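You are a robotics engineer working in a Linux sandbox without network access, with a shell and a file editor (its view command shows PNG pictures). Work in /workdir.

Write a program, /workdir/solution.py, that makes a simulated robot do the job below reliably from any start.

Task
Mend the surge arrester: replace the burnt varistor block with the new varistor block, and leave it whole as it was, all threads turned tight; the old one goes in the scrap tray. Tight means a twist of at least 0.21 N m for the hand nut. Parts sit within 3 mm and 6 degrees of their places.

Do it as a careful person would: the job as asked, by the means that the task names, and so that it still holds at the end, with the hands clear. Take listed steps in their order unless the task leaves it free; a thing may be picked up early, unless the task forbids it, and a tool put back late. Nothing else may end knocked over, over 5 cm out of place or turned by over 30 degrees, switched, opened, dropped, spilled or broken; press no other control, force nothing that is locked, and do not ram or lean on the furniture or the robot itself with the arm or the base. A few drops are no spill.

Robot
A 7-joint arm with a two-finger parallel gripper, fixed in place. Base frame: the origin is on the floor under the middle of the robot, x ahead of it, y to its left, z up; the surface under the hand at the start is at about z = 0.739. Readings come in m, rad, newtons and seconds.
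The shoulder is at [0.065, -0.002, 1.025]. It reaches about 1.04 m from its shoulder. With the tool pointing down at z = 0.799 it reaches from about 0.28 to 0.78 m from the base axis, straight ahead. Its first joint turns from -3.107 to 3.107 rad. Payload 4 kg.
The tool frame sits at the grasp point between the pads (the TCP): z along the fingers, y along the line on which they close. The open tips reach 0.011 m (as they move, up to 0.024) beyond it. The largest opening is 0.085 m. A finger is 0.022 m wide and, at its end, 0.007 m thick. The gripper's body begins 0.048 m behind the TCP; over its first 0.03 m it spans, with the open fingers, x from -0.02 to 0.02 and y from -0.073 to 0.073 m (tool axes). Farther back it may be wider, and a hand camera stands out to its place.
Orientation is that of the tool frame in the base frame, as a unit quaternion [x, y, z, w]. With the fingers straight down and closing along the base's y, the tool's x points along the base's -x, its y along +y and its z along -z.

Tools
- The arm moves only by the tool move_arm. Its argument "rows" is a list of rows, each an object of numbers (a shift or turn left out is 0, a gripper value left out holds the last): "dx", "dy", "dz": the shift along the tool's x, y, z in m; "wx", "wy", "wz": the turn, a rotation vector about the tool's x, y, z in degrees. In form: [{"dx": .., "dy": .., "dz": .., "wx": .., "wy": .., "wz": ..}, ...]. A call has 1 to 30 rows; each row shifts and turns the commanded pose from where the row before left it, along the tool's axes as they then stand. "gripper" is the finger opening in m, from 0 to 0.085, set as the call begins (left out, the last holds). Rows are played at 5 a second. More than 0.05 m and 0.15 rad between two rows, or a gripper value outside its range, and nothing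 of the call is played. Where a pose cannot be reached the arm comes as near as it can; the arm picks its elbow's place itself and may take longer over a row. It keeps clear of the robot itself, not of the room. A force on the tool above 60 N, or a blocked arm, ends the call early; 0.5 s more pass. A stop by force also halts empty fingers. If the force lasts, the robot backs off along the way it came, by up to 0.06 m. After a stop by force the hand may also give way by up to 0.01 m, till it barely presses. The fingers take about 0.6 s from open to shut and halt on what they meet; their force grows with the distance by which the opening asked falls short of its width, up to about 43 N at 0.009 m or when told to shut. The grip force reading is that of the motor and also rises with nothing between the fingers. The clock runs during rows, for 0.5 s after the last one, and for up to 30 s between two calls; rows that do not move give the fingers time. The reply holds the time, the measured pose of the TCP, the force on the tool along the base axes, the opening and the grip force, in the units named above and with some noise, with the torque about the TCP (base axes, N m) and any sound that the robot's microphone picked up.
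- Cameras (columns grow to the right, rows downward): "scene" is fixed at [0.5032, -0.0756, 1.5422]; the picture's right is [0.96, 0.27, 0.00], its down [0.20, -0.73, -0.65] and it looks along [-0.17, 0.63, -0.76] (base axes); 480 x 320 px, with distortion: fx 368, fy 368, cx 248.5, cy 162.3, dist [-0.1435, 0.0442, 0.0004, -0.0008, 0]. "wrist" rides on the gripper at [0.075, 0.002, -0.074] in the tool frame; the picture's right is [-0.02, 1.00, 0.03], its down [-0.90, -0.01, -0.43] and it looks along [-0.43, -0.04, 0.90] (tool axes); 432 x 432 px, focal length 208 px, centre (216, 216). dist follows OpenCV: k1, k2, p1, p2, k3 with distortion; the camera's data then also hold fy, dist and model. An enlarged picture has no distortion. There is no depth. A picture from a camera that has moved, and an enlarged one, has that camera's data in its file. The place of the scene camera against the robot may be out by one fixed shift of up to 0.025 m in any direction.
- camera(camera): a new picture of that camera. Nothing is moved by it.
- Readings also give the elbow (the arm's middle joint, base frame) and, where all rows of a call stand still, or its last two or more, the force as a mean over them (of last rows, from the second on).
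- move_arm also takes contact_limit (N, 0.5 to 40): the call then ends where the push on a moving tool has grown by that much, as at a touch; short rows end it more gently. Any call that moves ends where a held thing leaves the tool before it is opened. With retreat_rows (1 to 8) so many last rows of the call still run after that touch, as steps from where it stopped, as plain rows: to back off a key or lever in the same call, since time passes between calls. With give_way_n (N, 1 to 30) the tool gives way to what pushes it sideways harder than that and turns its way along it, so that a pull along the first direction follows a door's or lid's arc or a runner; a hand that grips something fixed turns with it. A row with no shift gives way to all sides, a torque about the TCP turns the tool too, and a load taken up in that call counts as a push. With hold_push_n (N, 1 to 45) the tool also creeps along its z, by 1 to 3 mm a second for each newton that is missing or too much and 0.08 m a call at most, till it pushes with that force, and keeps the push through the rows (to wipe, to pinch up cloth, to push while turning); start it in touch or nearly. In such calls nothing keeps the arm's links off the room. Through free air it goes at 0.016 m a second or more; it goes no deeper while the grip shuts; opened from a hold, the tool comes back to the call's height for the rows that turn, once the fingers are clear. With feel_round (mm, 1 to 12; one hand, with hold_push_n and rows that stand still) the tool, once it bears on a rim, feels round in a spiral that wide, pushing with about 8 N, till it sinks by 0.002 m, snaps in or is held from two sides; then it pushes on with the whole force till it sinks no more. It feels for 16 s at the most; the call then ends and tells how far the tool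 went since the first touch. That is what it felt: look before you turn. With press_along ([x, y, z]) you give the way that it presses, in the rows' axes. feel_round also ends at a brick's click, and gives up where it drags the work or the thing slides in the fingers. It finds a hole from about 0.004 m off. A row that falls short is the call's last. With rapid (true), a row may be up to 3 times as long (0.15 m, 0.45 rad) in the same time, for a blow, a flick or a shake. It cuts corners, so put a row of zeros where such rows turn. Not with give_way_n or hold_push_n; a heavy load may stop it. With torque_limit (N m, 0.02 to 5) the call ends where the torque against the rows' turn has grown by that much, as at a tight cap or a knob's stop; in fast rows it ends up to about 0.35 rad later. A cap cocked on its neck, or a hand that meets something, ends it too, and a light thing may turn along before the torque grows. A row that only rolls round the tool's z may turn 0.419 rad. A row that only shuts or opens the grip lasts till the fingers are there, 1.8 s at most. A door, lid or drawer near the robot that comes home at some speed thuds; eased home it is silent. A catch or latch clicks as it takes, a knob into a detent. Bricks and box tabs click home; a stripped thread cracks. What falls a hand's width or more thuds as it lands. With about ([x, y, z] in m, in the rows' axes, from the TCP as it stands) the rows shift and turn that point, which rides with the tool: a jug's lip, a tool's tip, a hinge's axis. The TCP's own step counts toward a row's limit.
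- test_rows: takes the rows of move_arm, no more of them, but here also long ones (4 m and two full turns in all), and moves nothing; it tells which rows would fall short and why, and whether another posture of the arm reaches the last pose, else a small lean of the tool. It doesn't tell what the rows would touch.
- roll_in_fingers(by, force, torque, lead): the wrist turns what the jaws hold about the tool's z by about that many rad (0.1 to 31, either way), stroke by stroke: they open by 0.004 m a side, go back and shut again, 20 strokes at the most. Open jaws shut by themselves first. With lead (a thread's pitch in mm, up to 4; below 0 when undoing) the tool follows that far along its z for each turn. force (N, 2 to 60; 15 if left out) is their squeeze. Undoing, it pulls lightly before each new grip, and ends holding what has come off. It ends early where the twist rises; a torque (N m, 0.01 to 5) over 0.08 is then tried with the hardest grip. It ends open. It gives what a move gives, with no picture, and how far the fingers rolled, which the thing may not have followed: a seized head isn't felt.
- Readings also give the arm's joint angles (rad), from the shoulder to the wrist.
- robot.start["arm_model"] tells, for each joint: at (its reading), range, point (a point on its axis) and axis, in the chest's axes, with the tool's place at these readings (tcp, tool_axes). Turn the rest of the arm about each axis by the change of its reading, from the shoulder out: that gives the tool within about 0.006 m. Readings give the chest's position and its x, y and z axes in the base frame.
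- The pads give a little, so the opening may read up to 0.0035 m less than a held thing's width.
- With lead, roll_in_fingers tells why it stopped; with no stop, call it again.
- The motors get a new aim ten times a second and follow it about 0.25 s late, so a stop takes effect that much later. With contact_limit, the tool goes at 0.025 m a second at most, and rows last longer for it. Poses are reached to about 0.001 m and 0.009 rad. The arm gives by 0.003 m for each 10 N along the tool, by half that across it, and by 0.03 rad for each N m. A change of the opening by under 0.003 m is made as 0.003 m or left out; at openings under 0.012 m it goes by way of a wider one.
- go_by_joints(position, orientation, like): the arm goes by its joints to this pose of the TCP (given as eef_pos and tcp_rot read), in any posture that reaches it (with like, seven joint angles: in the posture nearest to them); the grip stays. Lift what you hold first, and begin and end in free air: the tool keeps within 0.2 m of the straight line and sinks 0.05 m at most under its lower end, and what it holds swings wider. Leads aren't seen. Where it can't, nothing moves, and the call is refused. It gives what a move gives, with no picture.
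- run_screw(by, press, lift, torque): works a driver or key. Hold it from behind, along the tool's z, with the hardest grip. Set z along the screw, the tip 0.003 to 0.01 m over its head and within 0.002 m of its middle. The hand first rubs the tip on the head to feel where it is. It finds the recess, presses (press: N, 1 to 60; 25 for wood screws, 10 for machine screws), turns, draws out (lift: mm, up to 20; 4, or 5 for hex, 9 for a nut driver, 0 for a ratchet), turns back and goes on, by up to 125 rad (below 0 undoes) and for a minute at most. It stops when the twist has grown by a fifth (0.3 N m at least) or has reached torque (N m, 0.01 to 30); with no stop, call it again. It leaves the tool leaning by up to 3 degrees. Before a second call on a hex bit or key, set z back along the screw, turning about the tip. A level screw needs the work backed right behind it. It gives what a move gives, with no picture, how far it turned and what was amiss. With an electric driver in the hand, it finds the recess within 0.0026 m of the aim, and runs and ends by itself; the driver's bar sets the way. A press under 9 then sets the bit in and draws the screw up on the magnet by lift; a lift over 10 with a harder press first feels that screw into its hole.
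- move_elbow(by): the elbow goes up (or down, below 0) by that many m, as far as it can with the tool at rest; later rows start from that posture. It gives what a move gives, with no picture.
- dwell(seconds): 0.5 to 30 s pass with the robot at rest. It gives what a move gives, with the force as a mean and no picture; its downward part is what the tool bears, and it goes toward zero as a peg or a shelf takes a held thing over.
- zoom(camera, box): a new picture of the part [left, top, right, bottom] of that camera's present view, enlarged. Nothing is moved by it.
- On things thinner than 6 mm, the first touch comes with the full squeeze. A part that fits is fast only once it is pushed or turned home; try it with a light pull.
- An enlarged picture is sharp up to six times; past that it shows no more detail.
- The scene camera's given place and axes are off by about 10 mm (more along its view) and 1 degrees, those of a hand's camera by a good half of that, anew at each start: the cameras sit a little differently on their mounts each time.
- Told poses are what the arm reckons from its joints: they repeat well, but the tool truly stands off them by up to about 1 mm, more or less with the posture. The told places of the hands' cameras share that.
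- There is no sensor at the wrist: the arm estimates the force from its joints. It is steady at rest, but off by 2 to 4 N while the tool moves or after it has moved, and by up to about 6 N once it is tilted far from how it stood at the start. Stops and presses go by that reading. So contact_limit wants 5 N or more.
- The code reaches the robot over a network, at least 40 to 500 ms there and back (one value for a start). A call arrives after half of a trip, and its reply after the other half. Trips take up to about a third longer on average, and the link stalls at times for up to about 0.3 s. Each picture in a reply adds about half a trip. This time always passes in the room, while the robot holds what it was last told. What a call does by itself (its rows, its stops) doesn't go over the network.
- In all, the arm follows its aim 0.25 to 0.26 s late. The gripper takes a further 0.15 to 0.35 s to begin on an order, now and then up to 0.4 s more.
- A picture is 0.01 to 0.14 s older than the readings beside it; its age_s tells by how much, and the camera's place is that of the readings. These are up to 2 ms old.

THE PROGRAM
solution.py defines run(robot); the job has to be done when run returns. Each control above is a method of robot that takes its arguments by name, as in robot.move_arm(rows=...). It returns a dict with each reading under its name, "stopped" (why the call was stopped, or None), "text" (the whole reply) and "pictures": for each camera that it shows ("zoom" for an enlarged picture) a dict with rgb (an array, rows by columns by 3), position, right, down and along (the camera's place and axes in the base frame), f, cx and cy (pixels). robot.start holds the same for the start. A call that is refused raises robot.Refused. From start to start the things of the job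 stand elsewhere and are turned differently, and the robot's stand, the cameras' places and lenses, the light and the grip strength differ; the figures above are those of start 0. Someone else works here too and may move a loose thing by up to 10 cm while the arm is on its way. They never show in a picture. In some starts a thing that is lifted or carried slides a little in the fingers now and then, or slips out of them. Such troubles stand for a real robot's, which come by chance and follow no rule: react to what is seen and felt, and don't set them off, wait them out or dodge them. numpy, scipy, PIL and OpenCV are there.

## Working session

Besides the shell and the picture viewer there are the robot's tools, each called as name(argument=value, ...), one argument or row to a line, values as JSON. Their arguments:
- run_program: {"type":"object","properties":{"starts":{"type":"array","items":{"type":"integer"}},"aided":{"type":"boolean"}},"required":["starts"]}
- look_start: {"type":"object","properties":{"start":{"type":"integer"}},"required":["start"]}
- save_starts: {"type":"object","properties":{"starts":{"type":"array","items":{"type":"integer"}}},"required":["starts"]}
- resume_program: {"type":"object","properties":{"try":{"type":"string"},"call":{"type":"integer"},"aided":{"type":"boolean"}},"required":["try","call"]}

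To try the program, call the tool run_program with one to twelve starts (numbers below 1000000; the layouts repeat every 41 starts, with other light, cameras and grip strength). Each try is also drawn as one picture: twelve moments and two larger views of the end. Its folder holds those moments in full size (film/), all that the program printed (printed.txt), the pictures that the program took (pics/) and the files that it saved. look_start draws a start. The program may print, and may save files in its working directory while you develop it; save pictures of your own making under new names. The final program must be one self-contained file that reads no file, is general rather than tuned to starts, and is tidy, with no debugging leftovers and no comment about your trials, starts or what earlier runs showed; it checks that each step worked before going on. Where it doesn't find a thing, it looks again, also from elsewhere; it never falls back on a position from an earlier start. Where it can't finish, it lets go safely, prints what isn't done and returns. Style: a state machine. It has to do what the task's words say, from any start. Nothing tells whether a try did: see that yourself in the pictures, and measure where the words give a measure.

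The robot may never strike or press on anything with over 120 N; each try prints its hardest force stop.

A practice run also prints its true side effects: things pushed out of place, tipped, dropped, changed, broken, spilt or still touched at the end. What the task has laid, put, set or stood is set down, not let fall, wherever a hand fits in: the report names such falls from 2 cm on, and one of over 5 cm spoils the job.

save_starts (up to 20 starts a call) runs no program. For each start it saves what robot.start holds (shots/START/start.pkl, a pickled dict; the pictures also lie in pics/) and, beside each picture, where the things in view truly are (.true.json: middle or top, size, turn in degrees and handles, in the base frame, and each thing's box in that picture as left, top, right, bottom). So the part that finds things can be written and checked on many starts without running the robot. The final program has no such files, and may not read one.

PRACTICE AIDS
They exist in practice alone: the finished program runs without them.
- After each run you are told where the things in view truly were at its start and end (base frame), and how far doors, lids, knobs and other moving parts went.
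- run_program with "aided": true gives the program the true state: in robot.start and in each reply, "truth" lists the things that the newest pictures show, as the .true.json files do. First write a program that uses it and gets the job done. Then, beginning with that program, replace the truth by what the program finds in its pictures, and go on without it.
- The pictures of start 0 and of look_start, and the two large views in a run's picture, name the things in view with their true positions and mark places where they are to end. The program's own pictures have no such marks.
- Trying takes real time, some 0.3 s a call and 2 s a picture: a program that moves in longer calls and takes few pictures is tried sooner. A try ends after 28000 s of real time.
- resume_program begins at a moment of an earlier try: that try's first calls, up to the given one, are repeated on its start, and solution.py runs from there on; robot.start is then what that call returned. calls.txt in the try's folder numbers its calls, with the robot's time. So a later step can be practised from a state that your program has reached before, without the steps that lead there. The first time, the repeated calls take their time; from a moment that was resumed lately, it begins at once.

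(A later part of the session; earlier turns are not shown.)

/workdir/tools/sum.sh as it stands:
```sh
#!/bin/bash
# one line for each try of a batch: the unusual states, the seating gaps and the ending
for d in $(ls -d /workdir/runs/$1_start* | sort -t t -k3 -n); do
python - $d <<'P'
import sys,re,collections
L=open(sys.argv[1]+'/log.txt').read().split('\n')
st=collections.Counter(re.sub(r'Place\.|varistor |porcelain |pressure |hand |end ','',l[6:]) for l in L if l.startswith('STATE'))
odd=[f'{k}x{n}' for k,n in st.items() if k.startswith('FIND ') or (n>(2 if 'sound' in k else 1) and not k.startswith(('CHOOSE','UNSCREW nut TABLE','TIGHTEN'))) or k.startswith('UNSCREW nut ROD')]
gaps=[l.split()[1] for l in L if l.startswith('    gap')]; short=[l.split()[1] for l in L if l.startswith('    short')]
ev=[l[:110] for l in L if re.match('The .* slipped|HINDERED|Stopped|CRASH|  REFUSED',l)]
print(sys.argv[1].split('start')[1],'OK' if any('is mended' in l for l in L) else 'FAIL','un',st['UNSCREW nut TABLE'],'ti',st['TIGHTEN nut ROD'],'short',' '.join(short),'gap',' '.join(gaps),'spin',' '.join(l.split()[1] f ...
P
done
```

run_program(
  starts=[246,247,248,249,250,251,252,253,254,255,233,234],
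  aided=true,
)

```text
start 246: the program ran to its end; ended at 631 s after 204 calls; force stops 0; side effects: none; picture: runs/031_start246/film.png
truly, at the start (base frame, m): varistor block middle [0.408, 0.441, 0.751], turned -158.0 degrees; porcelain housing middle [0.331, 0.532, 0.807], turned -41.0 degrees; end plate middle [0.331, 0.532, 0.853], turned -41.0 degrees; hand nut middle [0.331, 0.532, 0.869], turned -28.0 degrees; scrap tray top [0.584, 0.378, 0.743], turned -34.0 degrees; scrap tray middle [0.584, 0.378, 0.754], turned -34.0 degrees
truly, at the end (base frame, m): porcelain housing middle [0.33, 0.533, 0.807], turned -38.0 degrees; end plate middle [0.331, 0.533, 0.853], turned -41.0 degrees; hand nut middle [0.331, 0.532, 0.867], turned 48.0 degrees; burnt varistor block middle [0.588, 0.381, 0.755], turned -128.0 degrees; scrap tray top [0.584, 0.378, 0.743], turned -34.0 degrees; scrap tray middle [0.584, 0.378, 0.754], turned -34.0 degrees

start 247: the program ran to its end; ended at 904 s after 290 calls; force stops 0; side effects: none; picture: runs/031_start247/film.png
truly, at the start (base frame, m): varistor block middle [0.349, 0.461, 0.75], turned -31.0 degrees; porcelain housing middle [0.286, 0.566, 0.809], turned -39.0 degrees; end plate middle [0.286, 0.566, 0.856], turned -39.0 degrees; hand nut middle [0.286, 0.566, 0.873], turned 115.0 degrees; scrap tray top [0.468, 0.342, 0.742], turned 170.0 degrees
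truly, at the end (base frame, m): porcelain housing middle [0.285, 0.565, 0.809], turned -39.0 degrees; end plate middle [0.286, 0.567, 0.856], turned -40.0 degrees; hand nut middle [0.286, 0.566, 0.871], turned -91.0 degrees; burnt varistor block middle [0.469, 0.343, 0.754], turned -65.0 degrees; scrap tray top [0.468, 0.342, 0.742], turned 170.0 degrees; scrap tray middle [0.468, 0.342, 0.754], turned 170.0 degrees

start 248: the program ran to its end; ended at 849 s after 237 calls; force stops 0; side effects: none; picture: runs/031_start248/film.png
truly, at the start (base frame, m): varistor block middle [0.255, 0.396, 0.742], turned -95.0 degrees; porcelain housing middle [0.165, 0.585, 0.8], turned -34.0 degrees; end plate middle [0.165, 0.585, 0.847], turned -34.0 degrees; hand nut middle [0.165, 0.585, 0.864], turned 88.0 degrees; scrap tray top [0.343, 0.492, 0.735], turned -70.0 degrees
truly, at the end (base frame, m): porcelain housing middle [0.164, 0.585, 0.8], turned -34.0 degrees; end plate middle [0.165, 0.586, 0.847], turned -34.0 degrees; hand nut middle [0.165, 0.585, 0.861], turned -59.0 degrees; burnt varistor block middle [0.348, 0.493, 0.747], turned -54.0 degrees; scrap tray top [0.343, 0.492, 0.735], turned -70.0 degrees; scrap tray middle [0.343, 0.492, 0.747], turned -70.0 degrees

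start 249: the program ran to its end; ended at 767 s after 235 calls; force stops 0; side effects: none; picture: runs/031_start249/film.png
truly, at the start (base frame, m): varistor block middle [0.415, 0.647, 0.741], turned -39.0 degrees; porcelain housing middle [0.347, 0.6, 0.796], turned -41.0 degrees; end plate middle [0.347, 0.6, 0.841], turned -41.0 degrees; hand nut middle [0.347, 0.6, 0.855], turned -41.0 degrees; scrap tray top [0.513, 0.398, 0.734], turned -54.0 degrees
truly, at the end (base frame, m): porcelain housing middle [0.347, 0.601, 0.796], turned -41.0 degrees; end plate middle [0.347, 0.6, 0.841], turned -41.0 degrees; hand nut middle [0.347, 0.6, 0.855], turned -102.0 degrees; burnt varistor block middle [0.514, 0.399, 0.745], turned -57.0 degrees; scrap tray top [0.513, 0.398, 0.734], turned -54.0 degrees; scrap tray middle [0.513, 0.398, 0.745], turned -54.0 degrees

start 250: the program ran to its end; ended at 694 s after 203 calls; force stops 0; side effects: none; picture: runs/031_start250/film.png
truly, at the start (base frame, m): varistor block middle [0.481, -0.377, 0.758], turned -19.0 degrees; porcelain housing middle [0.642, -0.081, 0.817], turned -102.0 degrees; end plate middle [0.642, -0.081, 0.864], turned -102.0 degrees; hand nut middle [0.642, -0.081, 0.881], turned 77.0 degrees; scrap tray top [0.519, -0.208, 0.75], turned -130.0 degrees
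truly, at the end (base frame, m): porcelain housing middle [0.643, -0.08, 0.817], turned -102.0 degrees; end plate middle [0.643, -0.081, 0.864], turned -101.0 degrees; hand nut middle [0.642, -0.081, 0.879], turned -128.0 degrees; burnt varistor block middle [0.52, -0.212, 0.762], turned -111.0 degrees; scrap tray top [0.519, -0.208, 0.75], turned -130.0 degrees; scrap tray middle [0.519, -0.208, 0.762], turned -130.0 degrees

start 251: the program ran to its end; ended at 860 s after 240 calls; force stops 0; side effects: none; picture: runs/031_start251/film.png
truly, at the start (base frame, m): varistor block middle [0.632, -0.043, 0.762], turned -121.0 degrees; porcelain housing middle [0.63, 0.142, 0.825], turned -85.0 degrees; end plate middle [0.63, 0.142, 0.876], turned -85.0 degrees; hand nut middle [0.63, 0.142, 0.892], turned -85.0 degrees; scrap tray top [0.636, -0.187, 0.753], turned 11.0 degrees
truly, at the end (base frame, m): porcelain housing middle [0.629, 0.142, 0.825], turned -85.0 degrees; end plate middle [0.631, 0.143, 0.876], turned -86.0 degrees; hand nut middle [0.63, 0.142, 0.892], turned 158.0 degrees; burnt varistor block middle [0.636, -0.185, 0.766], turned -117.0 degrees; scrap tray top [0.636, -0.187, 0.753], turned 11.0 degrees; scrap tray middle [0.636, -0.187, 0.764], turned 11.0 degrees

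start 252: the program ran to its end; ended at 877 s after 237 calls; force stops 0; side effects: none; picture: runs/031_start252/film.png
truly, at the start (base frame, m): varistor block middle [0.482, -0.012, 0.762], turned -40.0 degrees; porcelain housing middle [0.591, 0.025, 0.822], turned -96.0 degrees; end plate middle [0.591, 0.025, 0.871], turned -96.0 degrees; hand nut middle [0.591, 0.025, 0.886], turned -96.0 degrees; scrap tray top [0.542, -0.231, 0.754], turned -28.0 degrees; scrap tray middle [0.542, -0.231, 0.766], turned -28.0 degrees
truly, at the end (base frame, m): porcelain housing middle [0.591, 0.025, 0.822], turned -96.0 degrees; end plate middle [0.591, 0.025, 0.871], turned -96.0 degrees; hand nut middle [0.591, 0.025, 0.886], turned -52.0 degrees; burnt varistor block middle [0.545, -0.236, 0.766], turned -125.0 degrees; scrap tray top [0.542, -0.231, 0.754], turned -28.0 degrees; scrap tray middle [0.542, -0.231, 0.766], turned -28.0 degrees
truly, parts that move: proving unit power switch turns from -18 (shut) to 18 (open) degrees: -18 at the start, -18 to -18 on the way, -18 at the end

start 253: the program ran to its end; ended at 899 s after 271 calls; force stops 0; side effects: none; picture: runs/031_start253/film.png
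truly, at the start (base frame, m): varistor block middle [0.492, 0.307, 0.749], turned 0.0 degrees; porcelain housing middle [0.336, 0.505, 0.81], turned -40.0 degrees; end plate middle [0.336, 0.505, 0.86], turned -40.0 degrees; hand nut middle [0.336, 0.505, 0.876], turned -40.0 degrees; scrap tray top [0.316, 0.363, 0.74], turned -31.0 degrees
truly, at the end (base frame, m): porcelain housing middle [0.336, 0.505, 0.81], turned -40.0 degrees; end plate middle [0.336, 0.504, 0.86], turned -41.0 degrees; hand nut middle [0.336, 0.505, 0.876], turned -86.0 degrees; burnt varistor block middle [0.318, 0.364, 0.753], turned -166.0 degrees; scrap tray top [0.316, 0.363, 0.74], turned -31.0 degrees; scrap tray middle [0.316, 0.363, 0.752], turned -31.0 degrees

start 254: the program ran to its end; ended at 776 s after 233 calls; force stops 0; side effects: none; picture: runs/031_start254/film.png
truly, at the start (base frame, m): varistor block middle [0.542, -0.084, 0.757], turned 46.0 degrees; porcelain housing middle [0.642, 0.188, 0.819], turned -76.0 degrees; end plate middle [0.642, 0.188, 0.869], turned -76.0 degrees; hand nut middle [0.642, 0.188, 0.884], turned -76.0 degrees; scrap tray top [0.65, -0.032, 0.749], turned -77.0 degrees
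truly, at the end (base frame, m): porcelain housing middle [0.643, 0.189, 0.819], turned -78.0 degrees; end plate middle [0.642, 0.189, 0.868], turned -76.0 degrees; hand nut middle [0.642, 0.188, 0.884], turned -38.0 degrees; burnt varistor block middle [0.653, -0.034, 0.761], turned -105.0 degrees; scrap tray top [0.651, -0.032, 0.749], turned -77.0 degrees; scrap tray middle [0.651, -0.032, 0.76], turned -77.0 degrees

start 255: the program ran to its end; ended at 785 s after 211 calls; force stops 0; side effects: none; picture: runs/031_start255/film.png
truly, at the start (base frame, m): varistor block middle [0.316, 0.496, 0.749], turned 144.0 degrees; porcelain housing middle [0.316, 0.639, 0.805], turned -42.0 degrees; end plate middle [0.316, 0.639, 0.85], turned -42.0 degrees; hand nut middle [0.316, 0.639, 0.865], turned 174.0 degrees; scrap tray top [0.397, 0.371, 0.742], turned 144.0 degrees
truly, at the end (base frame, m): porcelain housing middle [0.316, 0.638, 0.805], turned -42.0 degrees; end plate middle [0.317, 0.638, 0.85], turned -42.0 degrees; hand nut middle [0.316, 0.639, 0.864], turned -55.0 degrees; burnt varistor block middle [0.4, 0.372, 0.753], turned -133.0 degrees; scrap tray top [0.397, 0.371, 0.742], turned 144.0 degrees; scrap tray middle [0.397, 0.371, 0.752], turned 144.0 degrees

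start 233: the program ran to its end; ended at 816 s after 248 calls; force stops 0; side effects: none; picture: runs/031_start233/film.png
truly, at the start (base frame, m): varistor block middle [0.439, 0.372, 0.759], turned 22.0 degrees; porcelain housing middle [0.467, 0.559, 0.818], turned -46.0 degrees; end plate middle [0.467, 0.559, 0.865], turned -46.0 degrees; hand nut middle [0.467, 0.559, 0.881], turned 9.0 degrees; scrap tray top [0.64, 0.381, 0.752], turned -40.0 degrees; scrap tray middle [0.64, 0.381, 0.764], turned -40.0 degrees
truly, at the end (base frame, m): porcelain housing middle [0.468, 0.559, 0.818], turned -45.0 degrees; end plate middle [0.468, 0.559, 0.865], turned -46.0 degrees; hand nut middle [0.467, 0.559, 0.88], turned -46.0 degrees; burnt varistor block middle [0.644, 0.382, 0.763], turned 34.0 degrees; scrap tray top [0.64, 0.381, 0.752], turned -40.0 degrees; scrap tray middle [0.64, 0.381, 0.764], turned -40.0 degrees

start 234: the program ran to its end; ended at 705 s after 253 calls; force stops 0; side effects: none; picture: runs/031_start234/film.png
truly, at the start (base frame, m): varistor block middle [0.36, 0.382, 0.756], turned -132.0 degrees; porcelain housing middle [0.22, 0.641, 0.814], turned -34.0 degrees; end plate middle [0.22, 0.641, 0.862], turned -34.0 degrees; hand nut middle [0.22, 0.641, 0.878], turned 131.0 degrees; scrap tray top [0.432, 0.522, 0.748], turned 1.0 degrees
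truly, at the end (base frame, m): porcelain housing middle [0.219, 0.64, 0.814], turned -34.0 degrees; end plate middle [0.219, 0.641, 0.862], turned -33.0 degrees; hand nut middle [0.22, 0.641, 0.877], turned 57.0 degrees; burnt varistor block middle [0.434, 0.524, 0.76], turned -43.0 degrees; scrap tray top [0.432, 0.522, 0.748], turned 1.0 degrees; scrap tray middle [0.432, 0.522, 0.76], turned 1.0 degrees
```

```bash
cd /workdir && N=$(ls runs | tail -1 | cut -c1-3); tools/sum.sh $N | sed -E 's/short.*spin/spin/'
```

```text
233 OK un 3 ti 3 spin nan -1.0 0.0 1.0 0.0 nan ['FIND sound block TABLEx1'] ['The sound varistor block slipped out of the fingers.'] CPU 36
234 OK un 2 ti 3 spin nan 0.0 -0.0 -0.0 1.0 nan ['PICK_UP burnt block TRAYx2', 'LIFT burnt block TRAYx2', 'FIND burnt block TRAYx1', 'FIND sound block RODx1'] ['The burnt varistor block slipped out of the fingers.'] CPU 35
246 OK un 3 ti 3 spin nan -0.0 0.0 -0.0 nan [] [] CPU 28
247 OK un 3 ti 4 spin nan -1.0 0.0 0.0 -1.0 nan ['PICK_UP nut RODx4', 'LIFT nut RODx4', 'PUT_ON nut RODx3', 'FIND nut RODx1', 'SET_DOWN nut RODx2'] ['The hand nut slipped out of the fingers.'] CPU 42
248 OK un 3 ti 4 spin nan 0.0 -0.0 0.0 -0.0 nan [] [] CPU 32
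249 OK un 3 ti 3 spin nan 0.0 -1.0 0.0 -0.0 nan [] [] CPU 29
250 OK un 3 ti 3 spin nan -0.0 -0.0 -0.0 nan [] [] CPU 26
251 OK un 4 ti 4 spin nan -0.0 0.0 -0.0 0.0 nan [] [] CPU 33
252 OK un 4 ti 3 spin nan -0.0 0.0 -0.0 1.0 nan [] [] CPU 34
253 OK un 4 ti 4 spin nan -0.0 0.0 0.0 -0.0 -0.0 nan [] [] CPU 36
254 OK un 3 ti 3 spin nan 0.0 0.0 -1.0 -0.0 nan [] [] CPU 32
255 OK un 4 ti 4 spin nan 1.0 0.0 -0.0 nan [] ['  REFUSED go_by_joints it found no way there; nothing moved'] CPU 29
```

run_program(
  starts=[256,257,258,259,260,261,262,264,265,266,268,271],
  aided=true,
)

```text
start 256: the program ran to its end; ended at 815 s after 284 calls; force stops 0; side effects: none; picture: runs/032_start256/film.png
truly, at the start (base frame, m): varistor block middle [0.187, 0.394, 0.761], turned 117.0 degrees; porcelain housing middle [0.273, 0.523, 0.818], turned -43.0 degrees; end plate middle [0.273, 0.523, 0.864], turned -43.0 degrees; hand nut middle [0.273, 0.523, 0.878], turned -43.0 degrees; scrap tray top [0.448, 0.382, 0.753], turned -13.0 degrees; scrap tray middle [0.448, 0.382, 0.765], turned -13.0 degrees; leaflet middle [0.465, 0.672, 0.878], turned -40.0 degrees
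truly, at the end (base frame, m): porcelain housing middle [0.272, 0.525, 0.818], turned -18.0 degrees; end plate middle [0.273, 0.523, 0.864], turned -38.0 degrees; hand nut middle [0.273, 0.523, 0.878], turned -128.0 degrees; burnt varistor block middle [0.45, 0.385, 0.765], turned -66.0 degrees; scrap tray top [0.448, 0.382, 0.753], turned -13.0 degrees; scrap tray middle [0.448, 0.382, 0.765], turned -13.0 degrees; leaflet middle [0.465, 0.672, 0.878], turned -40.0 degrees

start 257: the program ran to its end; ended at 773 s after 244 calls; force stops 0; side effects: none; picture: runs/032_start257/film.png
truly, at the start (base frame, m): varistor block middle [0.352, 0.248, 0.748], turned 34.0 degrees; porcelain housing middle [0.441, 0.354, 0.805], turned -55.0 degrees; end plate middle [0.441, 0.354, 0.85], turned -55.0 degrees; hand nut middle [0.441, 0.354, 0.865], turned 133.0 degrees; scrap tray top [0.572, 0.238, 0.741], turned -103.0 degrees; scrap tray middle [0.572, 0.238, 0.752], turned -103.0 degrees
truly, at the end (base frame, m): porcelain housing middle [0.44, 0.354, 0.805], turned -55.0 degrees; end plate middle [0.441, 0.354, 0.85], turned -59.0 degrees; hand nut middle [0.441, 0.354, 0.864], turned -113.0 degrees; burnt varistor block middle [0.574, 0.237, 0.752], turned -133.0 degrees; scrap tray top [0.572, 0.238, 0.741], turned -103.0 degrees; scrap tray middle [0.572, 0.238, 0.752], turned -103.0 degrees

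start 258: the program ran to its end; ended at 747 s after 203 calls; force stops 0; side effects: none; picture: runs/032_start258/film.png
truly, at the start (base frame, m): varistor block middle [0.607, -0.074, 0.744], turned -168.0 degrees; porcelain housing middle [0.664, 0.002, 0.8], turned -90.0 degrees; end plate middle [0.664, 0.002, 0.846], turned -90.0 degrees; hand nut middle [0.664, 0.002, 0.86], turned 42.0 degrees; scrap tray top [0.698, -0.261, 0.737], turned -87.0 degrees
truly, at the end (base frame, m): porcelain housing middle [0.663, 0.003, 0.8], turned -90.0 degrees; end plate middle [0.664, 0.003, 0.846], turned -89.0 degrees; hand nut middle [0.664, 0.002, 0.86], turned -61.0 degrees; burnt varistor block middle [0.684, -0.254, 0.748], turned 158.0 degrees; scrap tray top [0.698, -0.261, 0.737], turned -87.0 degrees; scrap tray middle [0.698, -0.261, 0.748], turned -87.0 degrees
truly, parts that move: proving unit power switch turns from -18 (shut) to 18 (open) degrees: -18 at the start, -18 to -18 on the way, -18 at the end

start 259: the program ran to its end; ended at 830 s after 240 calls; force stops 0; side effects: none; picture: runs/032_start259/film.png
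truly, at the start (base frame, m): varistor block middle [0.53, 0.037, 0.754], turned -146.0 degrees; porcelain housing middle [0.629, 0.122, 0.817], turned -82.0 degrees; end plate middle [0.629, 0.122, 0.867], turned -82.0 degrees; hand nut middle [0.629, 0.122, 0.883], turned -82.0 degrees; scrap tray top [0.679, -0.052, 0.746], turned -99.0 degrees
truly, at the end (base frame, m): porcelain housing middle [0.629, 0.122, 0.817], turned -82.0 degrees; end plate middle [0.629, 0.122, 0.867], turned -83.0 degrees; hand nut middle [0.629, 0.122, 0.882], turned -110.0 degrees; burnt varistor block middle [0.682, -0.052, 0.758], turned -77.0 degrees; scrap tray top [0.679, -0.052, 0.746], turned -99.0 degrees; scrap tray middle [0.679, -0.052, 0.756], turned -99.0 degrees; leaflet middle [0.882, 0.075, 0.884], turned -82.0 degrees

start 260: the program ran to its end; ended at 853 s after 240 calls; force stops 0; side effects: none; picture: runs/032_start260/film.png
truly, at the start (base frame, m): varistor block middle [0.64, 0.457, 0.747], turned 115.0 degrees; porcelain housing middle [0.571, 0.399, 0.803], turned -58.0 degrees; end plate middle [0.571, 0.399, 0.849], turned -58.0 degrees; hand nut middle [0.571, 0.399, 0.863], turned -58.0 degrees; scrap tray top [0.559, 0.202, 0.739], turned 101.0 degrees
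truly, at the end (base frame, m): porcelain housing middle [0.57, 0.4, 0.803], turned -58.0 degrees; end plate middle [0.572, 0.399, 0.849], turned -58.0 degrees; hand nut middle [0.571, 0.399, 0.863], turned 42.0 degrees; burnt varistor block middle [0.561, 0.202, 0.751], turned -74.0 degrees; scrap tray top [0.559, 0.202, 0.739], turned 101.0 degrees; scrap tray middle [0.559, 0.202, 0.75], turned 101.0 degrees

start 261: the program ran to its end; ended at 747 s after 245 calls; force stops 0; side effects: none; picture: runs/032_start261/film.png
truly, at the start (base frame, m): varistor block middle [0.559, 0.131, 0.744], turned -12.0 degrees; porcelain housing middle [0.416, 0.461, 0.802], turned -46.0 degrees; end plate middle [0.416, 0.461, 0.849], turned -46.0 degrees; hand nut middle [0.416, 0.461, 0.864], turned 179.0 degrees; scrap tray top [0.673, 0.208, 0.736], turned -50.0 degrees
truly, at the end (base frame, m): porcelain housing middle [0.416, 0.462, 0.802], turned -44.0 degrees; end plate middle [0.416, 0.462, 0.849], turned -47.0 degrees; hand nut middle [0.416, 0.461, 0.863], turned 5.0 degrees; burnt varistor block middle [0.677, 0.21, 0.748], turned 33.0 degrees; scrap tray top [0.673, 0.208, 0.736], turned -50.0 degrees; scrap tray middle [0.673, 0.208, 0.747], turned -50.0 degrees

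start 262: the program ran to its end; ended at 901 s after 289 calls; force stops 0; side effects: none; picture: runs/032_start262/film.png
truly, at the start (base frame, m): varistor block middle [0.512, 0.184, 0.747], turned -160.0 degrees; porcelain housing middle [0.488, 0.48, 0.808], turned -56.0 degrees; end plate middle [0.488, 0.48, 0.858], turned -56.0 degrees; hand nut middle [0.488, 0.48, 0.874], turned 42.0 degrees; scrap tray top [0.612, 0.37, 0.739], turned -42.0 degrees
truly, at the end (base frame, m): porcelain housing middle [0.488, 0.482, 0.808], turned -56.0 degrees; end plate middle [0.488, 0.48, 0.858], turned -56.0 degrees; hand nut middle [0.488, 0.48, 0.873], turned 152.0 degrees; burnt varistor block middle [0.617, 0.371, 0.751], turned -41.0 degrees; scrap tray top [0.612, 0.37, 0.739], turned -42.0 degrees; scrap tray middle [0.612, 0.37, 0.751], turned -42.0 degrees; leaflet middle [0.683, 0.641, 0.865], turned -59.0 degrees

start 264: the program ran to its end; ended at 711 s after 207 calls; force stops 0; side effects: none; picture: runs/032_start264/film.png
truly, at the start (base frame, m): varistor block middle [0.139, 0.501, 0.745], turned 67.0 degrees; porcelain housing middle [0.018, 0.609, 0.802], turned -6.0 degrees; end plate middle [0.018, 0.609, 0.847], turned -6.0 degrees; hand nut middle [0.018, 0.609, 0.864], turned 88.0 degrees; scrap tray top [0.346, 0.585, 0.737], turned 18.0 degrees
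truly, at the end (base frame, m): porcelain housing middle [0.018, 0.608, 0.802], turned -5.0 degrees; end plate middle [0.018, 0.608, 0.847], turned -7.0 degrees; hand nut middle [0.018, 0.609, 0.861], turned -82.0 degrees; burnt varistor block middle [0.346, 0.586, 0.749], turned -23.0 degrees; scrap tray top [0.346, 0.585, 0.737], turned 18.0 degrees; scrap tray middle [0.346, 0.585, 0.748], turned 18.0 degrees

start 265: the program ran to its end; ended at 783 s after 264 calls; force stops 0; side effects: none; picture: runs/032_start265/film.png
truly, at the start (base frame, m): varistor block middle [0.276, 0.338, 0.76], turned -126.0 degrees; porcelain housing middle [0.317, 0.513, 0.822], turned -42.0 degrees; end plate middle [0.317, 0.513, 0.872], turned -42.0 degrees; hand nut middle [0.317, 0.513, 0.889], turned -104.0 degrees; scrap tray top [0.446, 0.302, 0.752], turned -171.0 degrees
truly, at the end (base frame, m): porcelain housing middle [0.317, 0.514, 0.822], turned -42.0 degrees; end plate middle [0.317, 0.513, 0.872], turned -42.0 degrees; hand nut middle [0.317, 0.513, 0.887], turned -88.0 degrees; burnt varistor block middle [0.449, 0.301, 0.765], turned -97.0 degrees; scrap tray top [0.446, 0.302, 0.752], turned -171.0 degrees; scrap tray middle [0.446, 0.302, 0.764], turned -171.0 degrees

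start 266: the program ran to its end; ended at 756 s after 218 calls; force stops 0; side effects: none; picture: runs/032_start266/film.png
truly, at the start (base frame, m): varistor block middle [0.614, 0.288, 0.749], turned 43.0 degrees; porcelain housing middle [0.635, 0.201, 0.809], turned -83.0 degrees; end plate middle [0.635, 0.201, 0.857], turned -83.0 degrees; hand nut middle [0.635, 0.201, 0.873], turned 60.0 degrees; scrap tray top [0.607, -0.047, 0.741], turned -68.0 degrees; scrap tray middle [0.607, -0.047, 0.751], turned -68.0 degrees
truly, at the end (base frame, m): porcelain housing middle [0.635, 0.202, 0.809], turned -82.0 degrees; end plate middle [0.636, 0.201, 0.856], turned -84.0 degrees; hand nut middle [0.635, 0.201, 0.871], turned -79.0 degrees; burnt varistor block middle [0.609, -0.046, 0.753], turned -107.0 degrees; scrap tray top [0.607, -0.047, 0.741], turned -68.0 degrees; scrap tray middle [0.607, -0.047, 0.751], turned -68.0 degrees

start 268: the program ran to its end; ended at 714 s after 204 calls; force stops 0; side effects: none; picture: runs/032_start268/film.png
truly, at the start (base frame, m): varistor block middle [0.698, -0.07, 0.756], turned -86.0 degrees; porcelain housing middle [0.65, 0.061, 0.813], turned -85.0 degrees; end plate middle [0.65, 0.061, 0.86], turned -85.0 degrees; hand nut middle [0.65, 0.061, 0.874], turned -85.0 degrees; scrap tray top [0.652, -0.313, 0.748], turned -76.0 degrees
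truly, at the end (base frame, m): porcelain housing middle [0.65, 0.062, 0.813], turned -86.0 degrees; end plate middle [0.651, 0.062, 0.86], turned -85.0 degrees; hand nut middle [0.65, 0.061, 0.874], turned -19.0 degrees; burnt varistor block middle [0.654, -0.316, 0.76], turned -111.0 degrees; scrap tray top [0.652, -0.313, 0.748], turned -76.0 degrees; scrap tray middle [0.652, -0.313, 0.759], turned -76.0 degrees

start 271: the program ran to its end; ended at 876 s after 272 calls; force stops 0; side effects: none; picture: runs/032_start271/film.png
truly, at the start (base frame, m): varistor block middle [0.106, -0.49, 0.745], turned -63.0 degrees; porcelain housing middle [0.203, -0.577, 0.809], turned -131.0 degrees; end plate middle [0.203, -0.577, 0.861], turned -131.0 degrees; hand nut middle [0.203, -0.577, 0.877], turned -131.0 degrees; scrap tray top [-0.018, -0.775, 0.736], turned -134.0 degrees
truly, at the end (base frame, m): porcelain housing middle [0.204, -0.577, 0.809], turned -131.0 degrees; end plate middle [0.203, -0.577, 0.861], turned -129.0 degrees; hand nut middle [0.203, -0.577, 0.877], turned -49.0 degrees; burnt varistor block middle [-0.017, -0.779, 0.749], turned -53.0 degrees; scrap tray top [-0.018, -0.775, 0.736], turned -134.0 degrees; scrap tray middle [-0.018, -0.775, 0.747], turned -134.0 degrees
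```

```bash
cd /workdir && N=$(ls runs | tail -1 | cut -c1-3); tools/sum.sh $N | sed -E 's/short.*spin/spin/'
```

```text
256 OK un 3 ti 3 spin nan 1.0 -0.0 -0.0 -1.0 nan ['PICK_UP housing RODx3', 'LIFT housing RODx3', 'PUT_ON housing RODx3', 'FIND housing RODx1', 'PICK_UP plate RODx2', 'LIFT plate RODx2', 'FIND plate RODx1'] ['The porcelain housing slipped out of the fingers.', 'The end plate slipped out of the fingers.'] CPU 47
257 OK un 3 ti 3 spin nan 0.0 0.0 -0.0 0.0 nan ['PICK_UP new block RODx2', 'FIND new block RODx1'] [] CPU 40
258 OK un 3 ti 3 spin nan 0.0 0.0 1.0 nan [] [] CPU 29
259 OK un 4 ti 4 spin nan -0.0 0.0 1.0 -1.0 nan [] [] CPU 36
260 OK un 4 ti 4 spin nan -0.0 0.0 0.0 0.0 nan [] [] CPU 33
261 OK un 3 ti 3 spin nan 0.0 0.0 3.0 -1.0 nan ['PICK_UP housing RODx2', 'FIND housing RODx1'] [] CPU 43
262 OK un 4 ti 3 spin nan 1.0 0.0 1.0 0.0 nan ['PICK_UP nut TABLEx3', 'LIFT nut TABLEx3', 'SET_DOWN nut TABLEx3', 'FIND nut TABLEx1', 'PICK_UP disc TABLEx2', 'LIFT disc TABLEx2', 'SET_DOWN disc TABLEx2', 'FIND disc TABLEx1'] ['The hand nut slipped out of the fingers.', 'The pressure disc slipped out of the fingers.'] CPU 46
264 OK un 3 ti 4 spin nan 0.0 0.0 -0.0 nan [] [] CPU 30
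265 OK un 2 ti 4 spin nan -0.0 0.0 0.0 -0.0 -0.0 nan [] [] CPU 41
266 OK un 3 ti 4 spin nan -1.0 0.0 0.0 nan ['PICK_UP plate TABLEx2', 'LIFT plate TABLEx2', 'FIND plate TABLEx1'] ['The end plate slipped out of the fingers.'] CPU 31
268 OK un 3 ti 3 spin nan 0.0 -0.0 -0.0 nan [] [] CPU 30
271 OK un 3 ti 3 spin nan 0.0 0.0 -0.0 -0.0 1.0 nan [] [] CPU 42
```

```bash
cd /workdir && cat tools/build.sh && tools/build.sh && wc -l solution.py && awk 'length>120' solution.py | head; grep -n -i -E "DEV|_G\b|pickle|open\(|imwrite|truth|trial|start [0-9]" solution.py | head -30; python -m pyflakes solution.py 2>&1 | head
```

```text
#!/bin/bash
# build.sh            -> clean solution.py (lines marked DEV are dropped)
# build.sh files...   -> development build with those files appended
cd /workdir
if [ $# = 0 ]; then cat src/*.py | grep -v '# DEV' > solution.py; else cat src/*.py "$@" > solution.py; fi
python -m py_compile solution.py && wc -l solution.py
1553 solution.py
1553 solution.py
python3.13: No module named pyflakes
```

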